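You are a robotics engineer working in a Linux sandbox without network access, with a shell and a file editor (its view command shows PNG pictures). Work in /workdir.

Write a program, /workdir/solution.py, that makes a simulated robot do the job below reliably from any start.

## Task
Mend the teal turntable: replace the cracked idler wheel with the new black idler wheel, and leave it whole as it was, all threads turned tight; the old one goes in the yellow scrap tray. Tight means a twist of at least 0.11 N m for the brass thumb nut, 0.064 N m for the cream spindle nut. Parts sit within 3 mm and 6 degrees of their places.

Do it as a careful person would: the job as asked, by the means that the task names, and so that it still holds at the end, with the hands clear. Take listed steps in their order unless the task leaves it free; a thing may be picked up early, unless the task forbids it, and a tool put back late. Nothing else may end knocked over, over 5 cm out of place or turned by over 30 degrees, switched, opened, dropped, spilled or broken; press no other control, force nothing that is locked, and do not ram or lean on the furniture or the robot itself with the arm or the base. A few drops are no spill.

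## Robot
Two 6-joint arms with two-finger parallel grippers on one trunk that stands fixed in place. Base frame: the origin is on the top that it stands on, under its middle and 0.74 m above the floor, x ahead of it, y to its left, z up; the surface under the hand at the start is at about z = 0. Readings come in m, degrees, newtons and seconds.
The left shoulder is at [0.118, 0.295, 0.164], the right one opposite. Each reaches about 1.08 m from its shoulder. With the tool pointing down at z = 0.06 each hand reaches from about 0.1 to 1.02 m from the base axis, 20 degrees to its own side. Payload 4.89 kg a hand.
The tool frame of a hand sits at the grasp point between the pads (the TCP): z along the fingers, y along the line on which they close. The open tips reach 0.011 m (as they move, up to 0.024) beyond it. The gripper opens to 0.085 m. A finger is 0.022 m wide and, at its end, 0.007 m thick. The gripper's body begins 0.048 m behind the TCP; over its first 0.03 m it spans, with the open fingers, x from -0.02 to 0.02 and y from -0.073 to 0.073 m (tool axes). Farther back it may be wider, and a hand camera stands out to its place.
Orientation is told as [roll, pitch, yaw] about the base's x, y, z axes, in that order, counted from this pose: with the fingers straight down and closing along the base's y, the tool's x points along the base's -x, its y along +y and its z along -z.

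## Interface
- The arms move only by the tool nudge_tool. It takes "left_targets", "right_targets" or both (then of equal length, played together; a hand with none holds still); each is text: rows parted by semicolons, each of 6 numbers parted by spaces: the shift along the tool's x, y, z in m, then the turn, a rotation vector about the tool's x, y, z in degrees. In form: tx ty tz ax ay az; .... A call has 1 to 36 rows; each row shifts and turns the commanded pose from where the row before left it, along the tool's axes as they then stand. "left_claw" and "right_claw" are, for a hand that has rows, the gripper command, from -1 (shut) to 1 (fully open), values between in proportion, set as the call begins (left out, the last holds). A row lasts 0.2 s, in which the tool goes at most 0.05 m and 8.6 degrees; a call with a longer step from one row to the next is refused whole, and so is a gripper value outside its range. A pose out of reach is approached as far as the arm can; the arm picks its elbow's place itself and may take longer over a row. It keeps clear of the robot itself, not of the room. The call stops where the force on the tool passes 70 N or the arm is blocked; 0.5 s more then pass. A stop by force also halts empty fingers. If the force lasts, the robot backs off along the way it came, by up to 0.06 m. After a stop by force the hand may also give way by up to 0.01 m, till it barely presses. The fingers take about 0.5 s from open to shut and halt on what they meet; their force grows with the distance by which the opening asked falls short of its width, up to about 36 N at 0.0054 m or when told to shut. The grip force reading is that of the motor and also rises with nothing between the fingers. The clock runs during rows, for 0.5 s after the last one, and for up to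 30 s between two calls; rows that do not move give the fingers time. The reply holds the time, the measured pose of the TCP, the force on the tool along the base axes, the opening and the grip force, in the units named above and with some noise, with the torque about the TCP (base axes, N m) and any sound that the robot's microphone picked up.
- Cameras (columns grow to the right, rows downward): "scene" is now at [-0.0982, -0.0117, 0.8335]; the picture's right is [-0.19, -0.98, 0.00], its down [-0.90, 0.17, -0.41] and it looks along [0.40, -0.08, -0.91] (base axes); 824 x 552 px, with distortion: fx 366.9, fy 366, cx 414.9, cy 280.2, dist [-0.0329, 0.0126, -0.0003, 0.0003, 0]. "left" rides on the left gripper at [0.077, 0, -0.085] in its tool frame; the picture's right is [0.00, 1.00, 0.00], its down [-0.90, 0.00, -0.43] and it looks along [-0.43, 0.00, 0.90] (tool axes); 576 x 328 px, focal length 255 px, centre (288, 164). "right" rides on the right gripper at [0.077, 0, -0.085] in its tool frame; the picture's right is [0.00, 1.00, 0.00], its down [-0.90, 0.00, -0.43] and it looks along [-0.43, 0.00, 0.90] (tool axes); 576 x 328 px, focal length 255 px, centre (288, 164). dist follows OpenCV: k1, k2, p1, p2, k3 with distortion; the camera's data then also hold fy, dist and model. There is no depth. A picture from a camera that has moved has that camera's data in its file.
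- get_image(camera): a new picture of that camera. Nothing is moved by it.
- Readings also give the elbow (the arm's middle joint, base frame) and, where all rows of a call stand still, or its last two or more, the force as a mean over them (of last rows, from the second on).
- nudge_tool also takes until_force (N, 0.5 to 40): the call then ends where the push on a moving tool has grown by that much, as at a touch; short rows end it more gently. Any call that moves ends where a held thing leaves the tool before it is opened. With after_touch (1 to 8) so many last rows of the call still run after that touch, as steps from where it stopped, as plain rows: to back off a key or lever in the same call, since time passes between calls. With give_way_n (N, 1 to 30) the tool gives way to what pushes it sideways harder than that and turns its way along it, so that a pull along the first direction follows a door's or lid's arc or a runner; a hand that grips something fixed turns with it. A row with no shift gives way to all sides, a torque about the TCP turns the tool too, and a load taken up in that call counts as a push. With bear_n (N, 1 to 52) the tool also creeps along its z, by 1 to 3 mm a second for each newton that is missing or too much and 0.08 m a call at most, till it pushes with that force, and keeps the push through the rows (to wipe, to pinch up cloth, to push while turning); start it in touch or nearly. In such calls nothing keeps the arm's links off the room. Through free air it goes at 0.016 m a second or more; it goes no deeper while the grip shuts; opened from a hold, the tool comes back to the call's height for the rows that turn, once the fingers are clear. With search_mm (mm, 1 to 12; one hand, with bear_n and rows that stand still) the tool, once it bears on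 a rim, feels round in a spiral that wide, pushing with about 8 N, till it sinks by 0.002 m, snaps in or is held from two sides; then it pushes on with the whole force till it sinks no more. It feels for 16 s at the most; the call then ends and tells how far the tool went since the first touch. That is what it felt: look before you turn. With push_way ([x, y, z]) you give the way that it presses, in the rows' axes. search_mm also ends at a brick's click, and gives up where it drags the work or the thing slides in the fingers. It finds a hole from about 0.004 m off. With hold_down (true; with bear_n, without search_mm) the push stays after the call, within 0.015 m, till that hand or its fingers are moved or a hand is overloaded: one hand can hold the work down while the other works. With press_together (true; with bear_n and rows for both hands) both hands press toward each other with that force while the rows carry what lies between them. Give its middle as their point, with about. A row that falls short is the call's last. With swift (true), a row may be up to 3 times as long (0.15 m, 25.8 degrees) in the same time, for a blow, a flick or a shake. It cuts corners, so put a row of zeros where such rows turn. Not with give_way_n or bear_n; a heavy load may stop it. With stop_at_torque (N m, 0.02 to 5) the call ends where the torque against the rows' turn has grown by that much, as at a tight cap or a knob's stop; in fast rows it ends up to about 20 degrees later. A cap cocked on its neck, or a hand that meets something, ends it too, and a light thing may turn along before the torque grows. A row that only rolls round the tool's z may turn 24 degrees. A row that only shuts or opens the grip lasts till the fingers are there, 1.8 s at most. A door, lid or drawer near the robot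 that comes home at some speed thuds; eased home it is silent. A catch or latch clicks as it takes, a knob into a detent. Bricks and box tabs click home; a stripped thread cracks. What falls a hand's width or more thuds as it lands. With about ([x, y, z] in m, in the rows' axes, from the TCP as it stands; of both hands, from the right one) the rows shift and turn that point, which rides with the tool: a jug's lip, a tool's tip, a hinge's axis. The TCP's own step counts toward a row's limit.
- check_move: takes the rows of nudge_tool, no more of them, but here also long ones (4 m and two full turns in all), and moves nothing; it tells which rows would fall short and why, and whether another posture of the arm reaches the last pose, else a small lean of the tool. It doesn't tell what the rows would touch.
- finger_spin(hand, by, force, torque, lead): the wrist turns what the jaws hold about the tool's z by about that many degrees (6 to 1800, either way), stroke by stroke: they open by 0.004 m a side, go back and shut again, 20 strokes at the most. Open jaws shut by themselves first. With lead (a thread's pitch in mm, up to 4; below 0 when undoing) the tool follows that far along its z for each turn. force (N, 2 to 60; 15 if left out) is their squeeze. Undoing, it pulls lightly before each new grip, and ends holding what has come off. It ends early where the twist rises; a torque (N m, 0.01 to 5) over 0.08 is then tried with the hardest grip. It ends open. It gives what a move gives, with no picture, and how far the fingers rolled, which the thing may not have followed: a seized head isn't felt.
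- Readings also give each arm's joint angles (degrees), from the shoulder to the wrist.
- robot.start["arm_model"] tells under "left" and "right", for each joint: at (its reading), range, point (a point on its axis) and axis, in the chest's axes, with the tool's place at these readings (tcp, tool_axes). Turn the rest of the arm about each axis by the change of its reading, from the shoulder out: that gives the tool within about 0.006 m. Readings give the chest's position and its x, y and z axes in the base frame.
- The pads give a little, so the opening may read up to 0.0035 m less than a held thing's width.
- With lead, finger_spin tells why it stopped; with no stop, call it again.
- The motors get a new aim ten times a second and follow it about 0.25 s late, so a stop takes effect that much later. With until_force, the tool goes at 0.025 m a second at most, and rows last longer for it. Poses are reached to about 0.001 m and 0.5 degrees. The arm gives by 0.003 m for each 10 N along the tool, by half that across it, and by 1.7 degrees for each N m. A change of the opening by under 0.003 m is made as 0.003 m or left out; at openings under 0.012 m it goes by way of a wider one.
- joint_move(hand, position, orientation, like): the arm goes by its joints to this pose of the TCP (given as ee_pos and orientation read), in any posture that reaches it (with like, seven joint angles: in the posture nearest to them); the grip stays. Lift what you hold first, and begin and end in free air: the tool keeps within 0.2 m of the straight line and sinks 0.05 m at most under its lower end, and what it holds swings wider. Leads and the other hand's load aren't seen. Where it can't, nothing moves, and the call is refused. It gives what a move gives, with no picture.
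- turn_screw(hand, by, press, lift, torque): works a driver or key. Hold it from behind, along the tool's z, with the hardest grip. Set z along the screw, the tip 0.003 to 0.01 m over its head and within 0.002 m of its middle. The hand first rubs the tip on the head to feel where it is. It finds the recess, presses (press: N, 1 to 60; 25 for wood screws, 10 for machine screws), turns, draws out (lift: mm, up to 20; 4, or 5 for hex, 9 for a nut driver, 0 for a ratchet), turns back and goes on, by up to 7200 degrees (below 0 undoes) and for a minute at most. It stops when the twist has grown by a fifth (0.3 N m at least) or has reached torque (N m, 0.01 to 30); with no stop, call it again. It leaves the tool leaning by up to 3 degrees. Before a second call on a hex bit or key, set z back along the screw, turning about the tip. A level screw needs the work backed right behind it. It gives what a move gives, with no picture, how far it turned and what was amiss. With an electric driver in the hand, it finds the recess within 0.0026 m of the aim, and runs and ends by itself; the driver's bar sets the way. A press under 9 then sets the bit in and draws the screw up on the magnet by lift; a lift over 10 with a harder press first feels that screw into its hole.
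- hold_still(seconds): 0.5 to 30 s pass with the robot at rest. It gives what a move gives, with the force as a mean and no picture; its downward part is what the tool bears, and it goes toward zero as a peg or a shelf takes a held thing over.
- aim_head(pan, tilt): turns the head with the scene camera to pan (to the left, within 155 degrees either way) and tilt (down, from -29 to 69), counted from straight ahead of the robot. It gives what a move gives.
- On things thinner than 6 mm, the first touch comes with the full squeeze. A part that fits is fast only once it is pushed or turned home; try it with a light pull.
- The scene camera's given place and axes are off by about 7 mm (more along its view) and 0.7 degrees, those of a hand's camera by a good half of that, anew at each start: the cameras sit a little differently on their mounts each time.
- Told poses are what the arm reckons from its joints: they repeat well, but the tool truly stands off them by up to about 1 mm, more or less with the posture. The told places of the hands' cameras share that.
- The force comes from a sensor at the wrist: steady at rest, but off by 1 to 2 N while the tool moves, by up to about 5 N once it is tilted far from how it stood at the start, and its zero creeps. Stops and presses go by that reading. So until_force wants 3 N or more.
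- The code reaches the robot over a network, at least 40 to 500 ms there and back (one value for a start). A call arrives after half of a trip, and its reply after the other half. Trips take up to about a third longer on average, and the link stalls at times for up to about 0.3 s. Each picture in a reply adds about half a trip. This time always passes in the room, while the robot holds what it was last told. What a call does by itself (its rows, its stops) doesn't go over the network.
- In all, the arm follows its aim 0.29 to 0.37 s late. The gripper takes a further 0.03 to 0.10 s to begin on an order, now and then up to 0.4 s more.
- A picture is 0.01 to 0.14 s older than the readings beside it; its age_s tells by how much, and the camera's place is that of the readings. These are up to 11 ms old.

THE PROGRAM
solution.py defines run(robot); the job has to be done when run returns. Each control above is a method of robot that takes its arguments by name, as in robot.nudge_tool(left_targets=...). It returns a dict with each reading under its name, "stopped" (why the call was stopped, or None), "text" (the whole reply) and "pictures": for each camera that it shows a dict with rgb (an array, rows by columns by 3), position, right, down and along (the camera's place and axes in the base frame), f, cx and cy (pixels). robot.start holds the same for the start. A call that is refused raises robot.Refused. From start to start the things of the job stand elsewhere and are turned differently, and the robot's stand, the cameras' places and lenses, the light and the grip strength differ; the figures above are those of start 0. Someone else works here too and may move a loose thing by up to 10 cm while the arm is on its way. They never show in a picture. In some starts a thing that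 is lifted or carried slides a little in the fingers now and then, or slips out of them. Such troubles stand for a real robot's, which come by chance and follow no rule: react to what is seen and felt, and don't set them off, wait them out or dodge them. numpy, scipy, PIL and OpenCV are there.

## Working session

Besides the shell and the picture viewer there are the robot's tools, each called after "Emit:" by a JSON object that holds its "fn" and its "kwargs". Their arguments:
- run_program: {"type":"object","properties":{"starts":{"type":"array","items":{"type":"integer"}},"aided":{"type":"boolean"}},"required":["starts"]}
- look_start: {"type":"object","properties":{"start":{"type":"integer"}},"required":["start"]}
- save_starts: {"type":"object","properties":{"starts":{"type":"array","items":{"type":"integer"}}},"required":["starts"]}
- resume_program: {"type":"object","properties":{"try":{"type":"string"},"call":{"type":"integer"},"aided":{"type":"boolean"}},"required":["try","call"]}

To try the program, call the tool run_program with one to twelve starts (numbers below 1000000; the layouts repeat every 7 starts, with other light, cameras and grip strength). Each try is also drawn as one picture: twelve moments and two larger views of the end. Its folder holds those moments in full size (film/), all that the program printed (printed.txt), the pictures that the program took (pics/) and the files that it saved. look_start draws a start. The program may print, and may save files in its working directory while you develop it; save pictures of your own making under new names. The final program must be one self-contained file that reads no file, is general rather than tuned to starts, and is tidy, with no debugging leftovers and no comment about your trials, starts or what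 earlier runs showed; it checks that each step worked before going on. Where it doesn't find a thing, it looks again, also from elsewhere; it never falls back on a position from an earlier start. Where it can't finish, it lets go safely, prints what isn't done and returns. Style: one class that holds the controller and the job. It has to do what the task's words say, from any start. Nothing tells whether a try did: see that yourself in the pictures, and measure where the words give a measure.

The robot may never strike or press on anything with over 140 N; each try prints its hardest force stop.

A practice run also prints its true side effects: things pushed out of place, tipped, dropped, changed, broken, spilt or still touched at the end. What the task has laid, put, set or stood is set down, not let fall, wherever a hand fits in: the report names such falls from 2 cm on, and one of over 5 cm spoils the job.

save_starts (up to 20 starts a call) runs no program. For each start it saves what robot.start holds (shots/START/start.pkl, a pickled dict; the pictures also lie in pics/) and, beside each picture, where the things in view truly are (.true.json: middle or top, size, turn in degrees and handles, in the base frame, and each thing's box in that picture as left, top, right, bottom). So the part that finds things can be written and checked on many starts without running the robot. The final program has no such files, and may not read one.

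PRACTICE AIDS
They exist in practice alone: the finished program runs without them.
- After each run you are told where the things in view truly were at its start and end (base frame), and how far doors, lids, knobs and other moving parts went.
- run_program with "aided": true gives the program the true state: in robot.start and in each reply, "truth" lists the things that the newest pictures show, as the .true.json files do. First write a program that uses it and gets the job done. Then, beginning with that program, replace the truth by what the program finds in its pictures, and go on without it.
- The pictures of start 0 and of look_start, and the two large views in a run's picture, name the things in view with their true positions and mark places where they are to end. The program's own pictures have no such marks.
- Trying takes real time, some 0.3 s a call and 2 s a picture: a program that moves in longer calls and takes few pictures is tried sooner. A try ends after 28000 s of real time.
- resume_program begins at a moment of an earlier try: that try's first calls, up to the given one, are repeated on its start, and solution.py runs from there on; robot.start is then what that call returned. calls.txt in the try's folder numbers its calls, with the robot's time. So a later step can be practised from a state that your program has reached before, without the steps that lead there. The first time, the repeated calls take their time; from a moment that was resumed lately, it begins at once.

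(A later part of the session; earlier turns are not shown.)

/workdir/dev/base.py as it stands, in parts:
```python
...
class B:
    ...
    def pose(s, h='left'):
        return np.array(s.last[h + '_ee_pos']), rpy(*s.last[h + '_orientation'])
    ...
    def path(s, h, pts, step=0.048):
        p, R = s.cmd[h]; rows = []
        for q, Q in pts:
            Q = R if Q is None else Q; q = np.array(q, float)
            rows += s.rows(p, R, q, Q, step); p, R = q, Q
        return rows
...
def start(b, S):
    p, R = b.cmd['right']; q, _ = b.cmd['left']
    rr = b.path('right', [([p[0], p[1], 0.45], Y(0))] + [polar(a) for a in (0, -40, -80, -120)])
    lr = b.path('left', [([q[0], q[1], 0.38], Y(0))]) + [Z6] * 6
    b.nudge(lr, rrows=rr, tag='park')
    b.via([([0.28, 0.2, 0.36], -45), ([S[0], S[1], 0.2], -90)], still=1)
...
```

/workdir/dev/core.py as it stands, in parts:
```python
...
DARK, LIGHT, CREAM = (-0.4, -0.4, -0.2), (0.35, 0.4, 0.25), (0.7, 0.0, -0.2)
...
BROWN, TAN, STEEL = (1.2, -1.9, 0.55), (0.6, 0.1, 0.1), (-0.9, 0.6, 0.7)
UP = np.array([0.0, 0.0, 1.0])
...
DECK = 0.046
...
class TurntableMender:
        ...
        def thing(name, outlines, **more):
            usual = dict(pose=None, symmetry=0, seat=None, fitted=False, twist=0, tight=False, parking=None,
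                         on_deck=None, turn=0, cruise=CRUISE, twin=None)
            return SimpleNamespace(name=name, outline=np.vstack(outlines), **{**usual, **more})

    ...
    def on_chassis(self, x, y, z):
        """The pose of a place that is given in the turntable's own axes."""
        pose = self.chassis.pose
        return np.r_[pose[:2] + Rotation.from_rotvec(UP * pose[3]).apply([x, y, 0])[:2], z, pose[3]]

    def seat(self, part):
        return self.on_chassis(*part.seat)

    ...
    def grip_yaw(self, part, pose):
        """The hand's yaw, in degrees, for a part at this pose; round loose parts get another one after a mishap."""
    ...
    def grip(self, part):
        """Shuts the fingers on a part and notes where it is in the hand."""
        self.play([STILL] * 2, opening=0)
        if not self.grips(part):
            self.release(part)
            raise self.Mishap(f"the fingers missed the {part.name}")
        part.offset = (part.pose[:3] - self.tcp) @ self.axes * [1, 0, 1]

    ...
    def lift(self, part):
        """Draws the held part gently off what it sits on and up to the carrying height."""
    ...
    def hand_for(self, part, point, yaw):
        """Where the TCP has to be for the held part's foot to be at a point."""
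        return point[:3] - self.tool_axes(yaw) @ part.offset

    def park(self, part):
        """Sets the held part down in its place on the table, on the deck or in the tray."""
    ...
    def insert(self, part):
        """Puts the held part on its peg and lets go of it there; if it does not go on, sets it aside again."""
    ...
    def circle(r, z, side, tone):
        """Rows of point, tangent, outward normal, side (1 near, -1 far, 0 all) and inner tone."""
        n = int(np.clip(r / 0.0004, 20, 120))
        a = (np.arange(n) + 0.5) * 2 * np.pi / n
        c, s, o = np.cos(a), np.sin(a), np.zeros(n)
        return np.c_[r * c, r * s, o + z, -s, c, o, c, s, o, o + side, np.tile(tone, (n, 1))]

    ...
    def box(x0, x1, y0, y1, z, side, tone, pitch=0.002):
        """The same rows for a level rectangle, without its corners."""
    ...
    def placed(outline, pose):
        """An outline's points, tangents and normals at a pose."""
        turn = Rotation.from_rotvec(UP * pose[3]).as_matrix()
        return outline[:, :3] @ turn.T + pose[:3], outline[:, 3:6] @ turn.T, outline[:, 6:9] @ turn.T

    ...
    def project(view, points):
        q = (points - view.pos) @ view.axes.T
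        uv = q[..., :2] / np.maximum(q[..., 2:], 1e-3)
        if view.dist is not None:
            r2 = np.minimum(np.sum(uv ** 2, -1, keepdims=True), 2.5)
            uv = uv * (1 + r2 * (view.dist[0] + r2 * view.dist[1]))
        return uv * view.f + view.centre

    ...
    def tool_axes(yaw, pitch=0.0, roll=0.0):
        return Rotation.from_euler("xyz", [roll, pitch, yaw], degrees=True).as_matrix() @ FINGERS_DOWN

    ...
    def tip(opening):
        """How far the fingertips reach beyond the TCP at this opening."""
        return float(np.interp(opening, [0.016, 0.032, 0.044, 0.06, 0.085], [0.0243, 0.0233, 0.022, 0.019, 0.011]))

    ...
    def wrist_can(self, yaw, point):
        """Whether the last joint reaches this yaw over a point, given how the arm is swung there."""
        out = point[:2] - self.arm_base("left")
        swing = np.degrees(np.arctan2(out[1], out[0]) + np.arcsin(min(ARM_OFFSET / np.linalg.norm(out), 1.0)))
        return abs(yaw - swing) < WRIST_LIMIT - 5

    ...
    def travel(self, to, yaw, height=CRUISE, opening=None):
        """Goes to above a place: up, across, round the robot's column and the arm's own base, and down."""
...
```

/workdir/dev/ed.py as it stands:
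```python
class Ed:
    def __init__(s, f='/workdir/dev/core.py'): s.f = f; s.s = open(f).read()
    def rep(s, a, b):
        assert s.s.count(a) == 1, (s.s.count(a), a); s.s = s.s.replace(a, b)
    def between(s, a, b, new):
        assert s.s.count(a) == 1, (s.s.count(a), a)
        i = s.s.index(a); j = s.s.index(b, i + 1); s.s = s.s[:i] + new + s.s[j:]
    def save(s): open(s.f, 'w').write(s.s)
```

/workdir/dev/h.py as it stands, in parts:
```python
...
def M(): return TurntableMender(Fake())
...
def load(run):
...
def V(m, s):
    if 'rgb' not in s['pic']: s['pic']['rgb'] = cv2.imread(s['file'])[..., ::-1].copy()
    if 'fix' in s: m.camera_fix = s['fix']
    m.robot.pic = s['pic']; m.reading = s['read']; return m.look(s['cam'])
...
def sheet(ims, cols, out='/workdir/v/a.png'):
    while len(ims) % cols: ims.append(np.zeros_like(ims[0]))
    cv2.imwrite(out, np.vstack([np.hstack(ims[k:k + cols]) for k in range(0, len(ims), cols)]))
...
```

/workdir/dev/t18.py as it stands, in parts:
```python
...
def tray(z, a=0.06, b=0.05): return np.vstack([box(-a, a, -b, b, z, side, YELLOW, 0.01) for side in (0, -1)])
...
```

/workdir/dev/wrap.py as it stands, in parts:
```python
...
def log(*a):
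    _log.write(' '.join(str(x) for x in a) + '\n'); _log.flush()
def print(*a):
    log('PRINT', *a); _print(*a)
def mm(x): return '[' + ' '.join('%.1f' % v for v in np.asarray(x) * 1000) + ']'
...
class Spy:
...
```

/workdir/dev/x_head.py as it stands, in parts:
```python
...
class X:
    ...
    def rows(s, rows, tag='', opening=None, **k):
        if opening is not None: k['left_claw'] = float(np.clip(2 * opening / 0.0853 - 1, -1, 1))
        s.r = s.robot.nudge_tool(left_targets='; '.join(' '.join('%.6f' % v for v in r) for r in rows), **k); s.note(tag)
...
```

View /workdir/v/a.png

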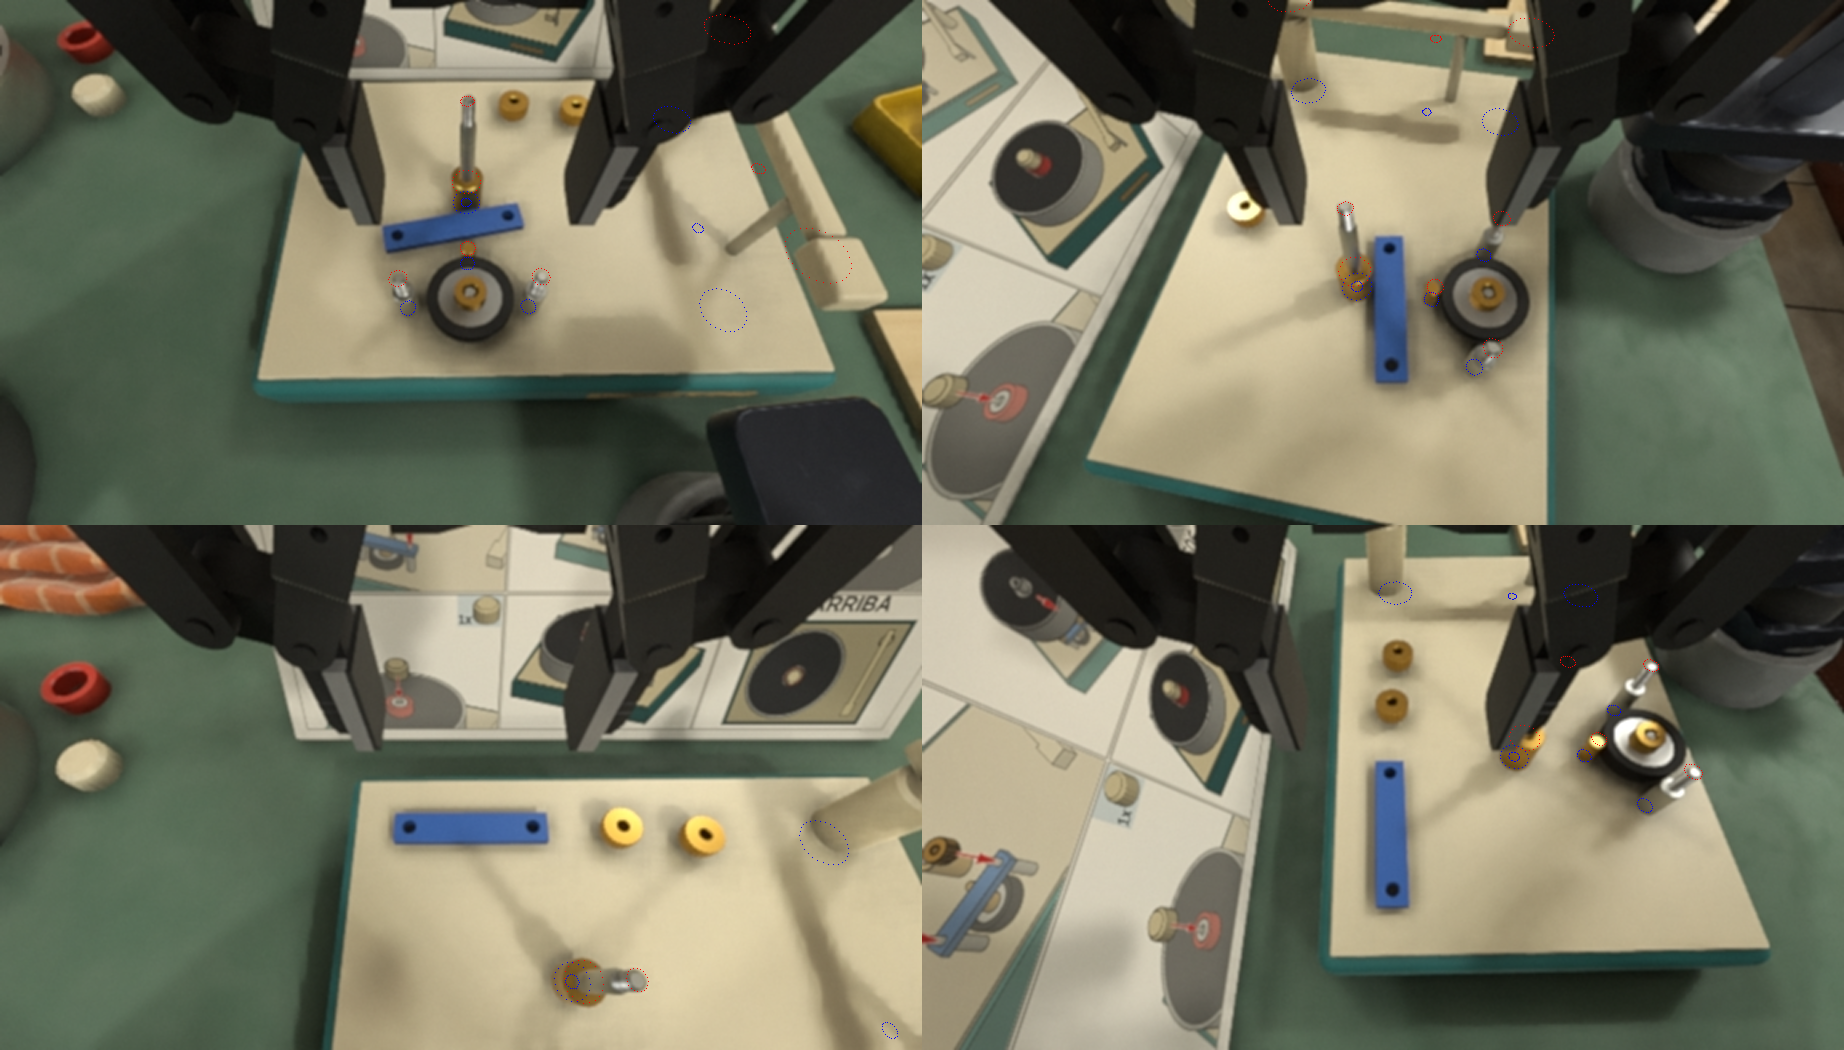

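```bash
cd /workdir/dev; cp core.py core_019.py; cat > /tmp/e.py <<'E'
import sys; sys.path.insert(0,'/workdir/dev')
from ed import Ed
e=Ed()
e.rep('''from types import SimpleNamespace
''','''from itertools import product
from types import SimpleNamespace
''')
e.rep('''        self.mishaps = 0
        self.idle_twists = []
''','''        self.mishaps = 0
        self.failed_grips = []
        self.idle_twists = []
''')
e.rep('''                if self.held:
                    self.insert(part)
                    continue
''','''                if self.held and abs(part.offset[0]) > 0.01:
                    self.park(part)
                if self.held:
                    self.insert(part)
                    continue
''')
e.rep('''        self.chassis = thing("turntable",''','''        self.fittings = np.vstack([box(0.137, 0.16, -0.085, 0.08, 0.112, 0, CREAM, 0.004)] + [
            circle(r, top, 0, STEEL) + np.r_[x, y, np.zeros(11)] for x, y, r, top in (
                (0, 0, 0.003, 0.123), (0, 0, 0.008, 0.07), (0, -0.041, 0.003, 0.064), (0, -0.0668, 0.003, 0.069),
                (0.032, -0.0668, 0.004, 0.085), (-0.032, -0.0668, 0.004, 0.085))])
        self.chassis = thing("turntable",''')
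e.rep('''        for part in (self.spindle_nut, self.ring, self.platter, *self.thumb_nuts, self.bar, self.old_wheel):
            part.fitted = True
''','''        self.parts = [self.spindle_nut, self.ring, self.platter, *self.thumb_nuts, self.bar, self.old_wheel, self.new_wheel]
        for part in self.parts:
            part.fitted = part is not self.new_wheel
''')
e.between('''    def grip_yaw(self''','''    # ------------------------------------------------------------------ handling''','''    def grip_yaw(self, part, pose, turn=0):
        """The hand's yaw, in degrees, for a part at this pose: the usual one, or this turn from it."""
        on_deck = self.chassis.pose is not None and np.linalg.norm(pose[:2] - self.chassis.pose[:2]) < 0.13
        yaw = np.degrees(pose[3]) if part.symmetry else np.degrees(self.chassis.pose[3]) + part.turn if on_deck else -90.0
        yaw = (yaw + turn + 140) % 180 - 140
        return yaw if self.wrist_can(yaw, pose) else yaw + 180

    def grip_point(self, part):
        return part.pose[:3] + UP * (part.tips + self.tip(part.width))

    def plan_grip(self, part):
        """Point, yaw and opening for taking a part: the usual ones, unless something is in their way or they failed."""
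        middle, gap = self.grip_point(part), 0.009 if part.turn else 0.012
        if part.fitted:
            return middle, self.grip_yaw(part, part.pose), part.width + gap
        around = self.neighbours(part)
        turns, slides = ([0], range(-5, 6)) if part.symmetry else (range(0, 180, 15), range(-1, 2))
        grips = []
        for turn, slide, margin in product(turns, slides, (gap, 0.006)):
            yaw = self.grip_yaw(part, part.pose, turn)
            point = middle + self.tool_axes(yaw)[:, 0] * 0.006 * slide
            room = self.room_for_hand(part, (around - point) @ self.tool_axes(yaw), margin)
            unusual = 0.0004 * abs(slide) ** 0.5 + 0.0002 * bool(turn) + 0.05 * (gap - margin)
            failed = sum(np.exp(-(np.sin(np.radians(yaw - b)) / 0.5) ** 2 - np.sum((point - a) ** 2) / 0.01 ** 2)
                         for a, b in self.failed_grips)
            grips.append((min(room, 0.003) - unusual - 0.004 * failed, (point, yaw, part.width + margin)))
        return max(grips, key=lambda grip: grip[0])[1]

    def neighbours(self, part):
        """Points on the edges of everything else that is known to stand about."""
        things = [(self.deck, self.chassis.pose), (self.fittings, self.chassis.pose), (self.tray.outline, self.tray.pose)]
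        things += [(other.outline, self.seat(other) if other.fitted else other.pose) for other in self.parts if other is not part]
        return np.vstack([self.placed(outline, pose)[0] for outline, pose in things if pose is not None])

    def room_for_hand(self, part, points, margin):
        """How far points, given in the tool's axes, stay from the hand as it comes down and shuts on a part."""
        back = self.tip(part.width) - points[:, 2]
        backs = [0, 0.02, 0.035, 0.045, 0.066, 0.068]
        half_width = np.interp(back, backs, [0.011, 0.011, 0.014, 0.02, 0.02, 0.021])
        inner = np.interp(back, backs, [1, 1, 1, 1, 1, 0]) * part.width / 2
        outer = np.interp(back, backs, [0.008, 0.012, 0.022, 0.033, 0.04, 0.04]) + (part.width + margin) / 2
        x, y = np.abs(points[:, :2].T)
        return np.min(np.maximum.reduce([x - half_width, y - outer, inner - y])[back > -0.0005], initial=1.0)

''')
e.rep('''        self.held = part
        self.lift(part)

    def straddle''','''        self.held = part
        self.lift(part)
        self.failed_grips = []

    def straddle''')
e.rep('''        point, yaw = self.grip_point(part), self.grip_yaw(part, part.pose)
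        self.travel(point, yaw, opening=part.width + (0.009 if part.turn else 0.012))
''','''        point, yaw, opening = self.plan_grip(part)
        self.failed_grips.append((point, yaw))
        self.travel(point, yaw, opening=opening)
''')
e.rep('''        self.travel(part.parking, self.grip_yaw(part, part.parking), part.cruise)
''','''        yaw = self.grip_yaw(part, part.parking)
        self.travel(self.hand_for(part, part.parking, yaw), yaw, part.cruise)
''')
e.s=e.s.replace('failed_grips','tried_grips')
e.save()
E
python3 /tmp/e.py; cat > /tmp/a.py <<'E'
import sys; sys.path.insert(0,'/workdir/dev')
from h import *
m=M(); m.chassis.pose=np.array([0.2064,0.1007,0,-1.658])
for p in m.parts: p.fitted=False
m.new_wheel.fitted=True
for p in (*m.thumb_nuts,m.bar): p.pose=m.on_chassis(*p.on_deck,DECK)
m.platter.pose=np.array([.345,.53,0,0]); m.ring.pose=np.array([.445,.435,0,0]); m.spindle_nut.pose=np.array([.365,.395,0,0])
def show(p):
    t=time.time(); pt,yaw,o=m.plan_grip(p)
    print(p.name,np.round((pt-m.grip_point(p))*1e3,1),round(yaw-m.grip_yaw(p,p.pose)),round(o-p.width,4),'room %.1f'%(1e3*m.room_for_hand(p,(m.neighbours(p)-pt)@m.tool_axes(yaw),o-p.width)),'%.2fs'%(time.time()-t)); return pt,yaw
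for p in (*m.thumb_nuts,m.bar,m.platter,m.ring,m.spindle_nut): show(p)
m.bar.pose=np.array([.1874,.1106,.046,np.radians(-84)])
for k in range(6): m.tried_grips.append(show(m.bar))
m.tried_grips=[]; m.bar.fitted=True
for xy in ((0,-0.022),(0.018,0),(0.02,-0.04),(0.03,-0.05),(0.047,-0.0668),(0.026,-0.088)):
    m.thumb_nuts[0].pose=m.on_chassis(*xy,DECK); print(xy,end=' '); show(m.thumb_nuts[0])
E
python3 /tmp/a.py
```

```text
brass thumb nut [0. 0. 0.] 0 0.012 room 19.6 0.01s
brass thumb nut [0. 0. 0.] 0 0.012 room 13.0 0.01s
blue keeper bar [0. 0. 0.] 0 0.012 room 21.0 0.00s
platter [0. 0. 0.] 0 0.012 room 305.4 0.01s
red centre ring [0. 0. 0.] 15 0.012 room 12.5 0.01s
cream spindle nut [0. 0. 0.] 0 0.012 room 28.9 0.01s
blue keeper bar [-1.9 17.9  0. ] 0 0.006 room 1.1 0.00s
blue keeper bar [-3.1 29.8  0. ] 0 0.006 room 1.1 0.00s
blue keeper bar [-1.3 11.9  0. ] 0 0.012 room -0.2 0.00s
blue keeper bar [-3.1 29.8  0. ] 0 0.006 room 1.1 0.01s
blue keeper bar [  3.1 -29.8   0. ] 0 0.012 room -5.8 0.01s
blue keeper bar [-1.3 11.9  0. ] 0 0.012 room -0.2 0.01s
(0, -0.022) brass thumb nut [-6.   0.5  0. ] 90 0.012 room 4.0 0.01s
(0.018, 0) brass thumb nut [-0.5 -6.   0. ] 0 0.012 room 0.0 0.01s
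(0.02, -0.04) brass thumb nut [ 5.6 -2.1  0. ] 75 0.012 room -1.8 0.01s
(0.03, -0.05) brass thumb nut [ 4.9 -3.4  0. ] 60 0.012 room -1.9 0.01s
(0.047, -0.0668) brass thumb nut [0. 0. 0.] 0 0.012 room 2.1 0.01s
(0.026, -0.088) brass thumb nut [-5.9 -1.   0. ] 105 0.012 room 0.5 0.01s
```

```bash
cd /workdir; cat > /tmp/a.py <<'E'
import sys; sys.path.insert(0,'/workdir/dev')
from h import *
S=load('019_start510'); m=M()
ims=[]
for i in (61,60):
    v=V(m,S[i]); sc=2.6
    im=np.clip(255*(v.rgb[...,::-1]/255)**0.55,0,255).astype(np.uint8)
    im=cv2.resize(im,None,fx=sc,fy=sc,interpolation=cv2.INTER_CUBIC)
    tcp,ax=v.tool; o=v.opening; tip=m.tip(o)
    for b in (0,0.01,0.02,0.03,0.035,0.04,0.045,0.055,0.066):
        backs = [0, 0.02, 0.035, 0.045, 0.066, 0.068]
        hw=np.interp(b, backs, [0.011, 0.011, 0.014, 0.02, 0.02, 0.021]); out=np.interp(b, backs, [0.008, 0.012, 0.022, 0.033, 0.04, 0.04])+o/2
        for s in (1,-1):
            P=np.array([[hw,s*o/2,tip-b],[hw,s*out,tip-b],[-hw,s*out,tip-b]])@ax.T+tcp
            q=np.round((m.project(v,P)+.5)*sc-.5).astype(np.int32)
            cv2.polylines(im,[q],False,(0,0,255) if s>0 else (0,255,0),1)
    ims.append(cv2.rotate(im,cv2.ROTATE_180)[:480])
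sheet(ims,1)
E
python3 /tmp/a.py
```

```text
(no output)
```

View /workdir/v/a.png

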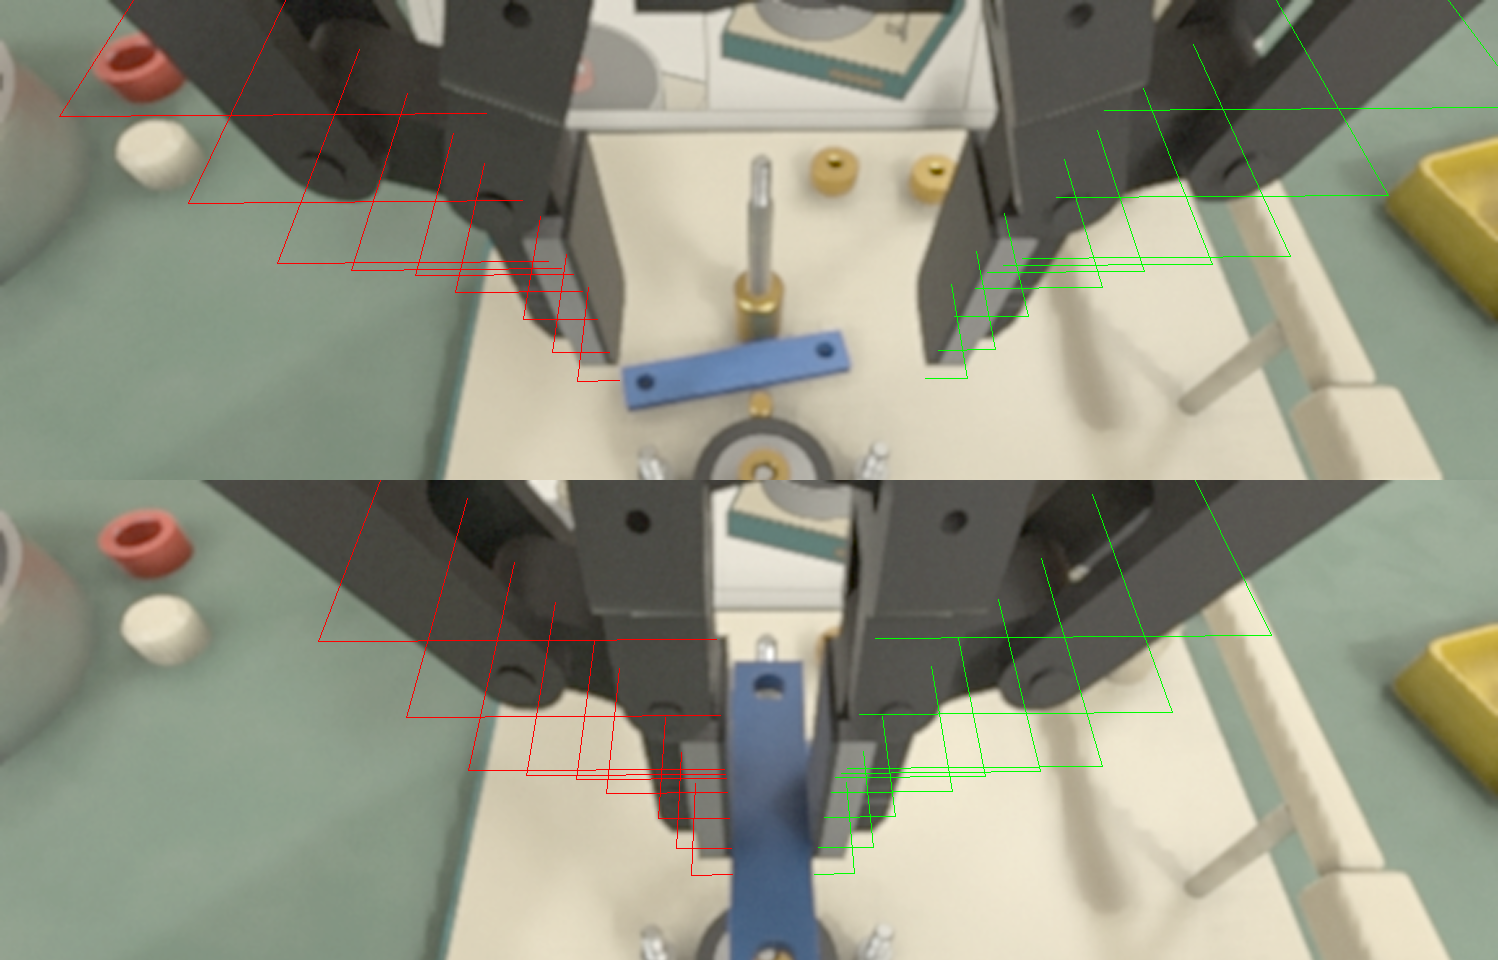

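```bash
cd /workdir/dev; cat > /tmp/e.py <<'E'
import sys; sys.path.insert(0,'/workdir/dev')
from ed import Ed
e=Ed()
e.between('''        backs = [0, 0.02''','''        x, y = np.abs(points''','''        half_width = np.interp(back, [0.036, 0.042], [0.011, 0.02])
        inner = (back < 0.068) * part.width / 2
        outer = (part.width + margin) / 2 + np.interp(back, [0, 0.006, 0.036, 0.042, 0.048, 0.066],
                                                      [0.008, 0.012, 0.013, 0.018, 0.032, 0.04])
''')
e.save()
E
python3 /tmp/e.py; cat > drops.py <<'E'

class Dropper(Dev):
    plan = None
    def setup(s):
        s.rng = np.random.default_rng(int(abs(s.robot.start['pictures']['scene']['position'][0]) * 1e7) % 100000)
        s.drops = 0; s.armed = None
    def take(s, part):
        s.armed = None
        super().take(part)
        if s.mishaps == 0 and s.drops < 5 and s.rng.random() < 0.3:
            s.armed = s.rng.uniform(0.0, 1.0); s.rows_left = None
    def play(s, rows, opening=None, hand='left', **k):
        if s.held and s.armed is not None and not k and len(rows) > 3:
            if s.rows_left is None: s.rows_left = int(s.armed * (len(rows) - 1) * (1.0 if s.held.parking is None or s.held.fitted else 1.3))
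            if s.rows_left < len(rows) - 1:
                n = s.rows_left; s.armed = None; s.drops += 1; part = s.held
                if n: super().play(rows[:n])
                log('PRINT DROP', part.name, mm(part.pose[:3]))
                return super().play(rows[n:], part.width + 0.004)
            s.rows_left -= len(rows) - 1
        return super().play(rows, opening, hand, **k)
def run(robot):
    spy = Spy(robot); m = spy.m = Dropper(spy); m.setup()
    try: m.run()
    except Exception: print(traceback.format_exc())
    pickle.dump(spy.shots, open('shots.pkl', 'wb'))
E
cat core.py wrap.py > ../solution.py; grep -n "" ../runs/019_start510/calls.txt | sed -n 298,304p | cut -c1-150; cat summ.py
```

```text
298:298 574.9 s get_image
299:299 576.8 s nudge_tool
300:300 578.0 s nudge_tool
301:301 580.0 s nudge_tool
302:302 580.2 s get_image
303:303 585.6 s nudge_tool
304:304 585.7 s get_image
import sys, re, glob, numpy as np
for d in sorted(glob.glob('/workdir/runs/%s_start*' % sys.argv[1]), key=lambda d: int(d.split('start')[1])):
    L = open(d + '/log.txt').read().split('\n'); out = []; step = ''; tw = []; worst = (0, ''); last_ch = None
    for l in L:
        if l.startswith('==='): step = ' '.join(l.split()[1:4]).replace(' (real', '')
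        m = re.match(r'(\d+) t(\d+) (\S+) \[(.*?)\] .* F (\S+) (\S+) (\S+) T (\S+) o(\S+) (\d+)(.*)', l)
        if m:
            F = np.array([float(m[k]) for k in (5, 6, 7)])
            if np.linalg.norm(F) > worst[0]: worst = (np.linalg.norm(F), m[1] + ' ' + m[3][:22] + ' ' + str(F))
            if m[3].startswith('turn_nut<tighten'): tw.append(m[8].replace('0.', '.'))
            elif tw: out.append('T ' + ' '.join(tw)); tw = []
            rest = m[11].strip()
            if rest and not re.search('changed by as much|torque grew|the force on the tool changed', rest) and not rest.startswith('stopped in row'): out.append('[%s %s %s: %s]' % (step, m[1], m[3][:10], rest[:80].replace('the left tool went since the first touch', 'search')))
        if 'fit check_hold' in l:
            m = re.search(r'moved \[(.*?)\] \[(.*?)\] q(\S+)', l); mv = np.array(m[1].split(), float)
            if np.linalg.norm(mv) > 1.5 or float(m[3]) < 0.5: out.append('HOLD %s %s q%s' % (step, mv[2], m[3]))
        if 'fit locate_seat' in l:
            m = re.search(r'moved \[(.*?)\] .* q(\S+)', l); mv = np.array(m[1].split(), float)
            if np.linalg.norm(mv[:2]) > 1.0 or float(m[2]) < 0.82: out.append('SEAT %s %s q%s' % (step, mv[:2], m[2]))
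        prev, last = globals().get('last', ''), l
        if 'fit measure' in l and 'fit measure' not in prev and float(l.split(' q')[-1]) < 0.78: out.append('LOWQ %s %s' % (step, l.split(' q')[-1].strip()))
        if re.search(r'spot .* 0\.(1\d|2\d)\d* \[', l) and step and 'tray' not in l: out.append('WIDE %s %s' % (step, l.split("[", 1)[1][:30]))
        if l.startswith('PRINT') and 'is mended' not in l: out.append('%s: %s' % (step, l[6:90]))
    print(d.split('/')[-1], 'maxF %.0f %s' % worst, '\n    ' + ' | '.join(out))
```

```bash
cd /workdir/dev; cat core.py wrap.py drops.py > ../solution.py; python3 /tmp/a.py; python3 -c "import ast;ast.parse(open('/workdir/solution.py').read())"
```

```text
(no output)
```

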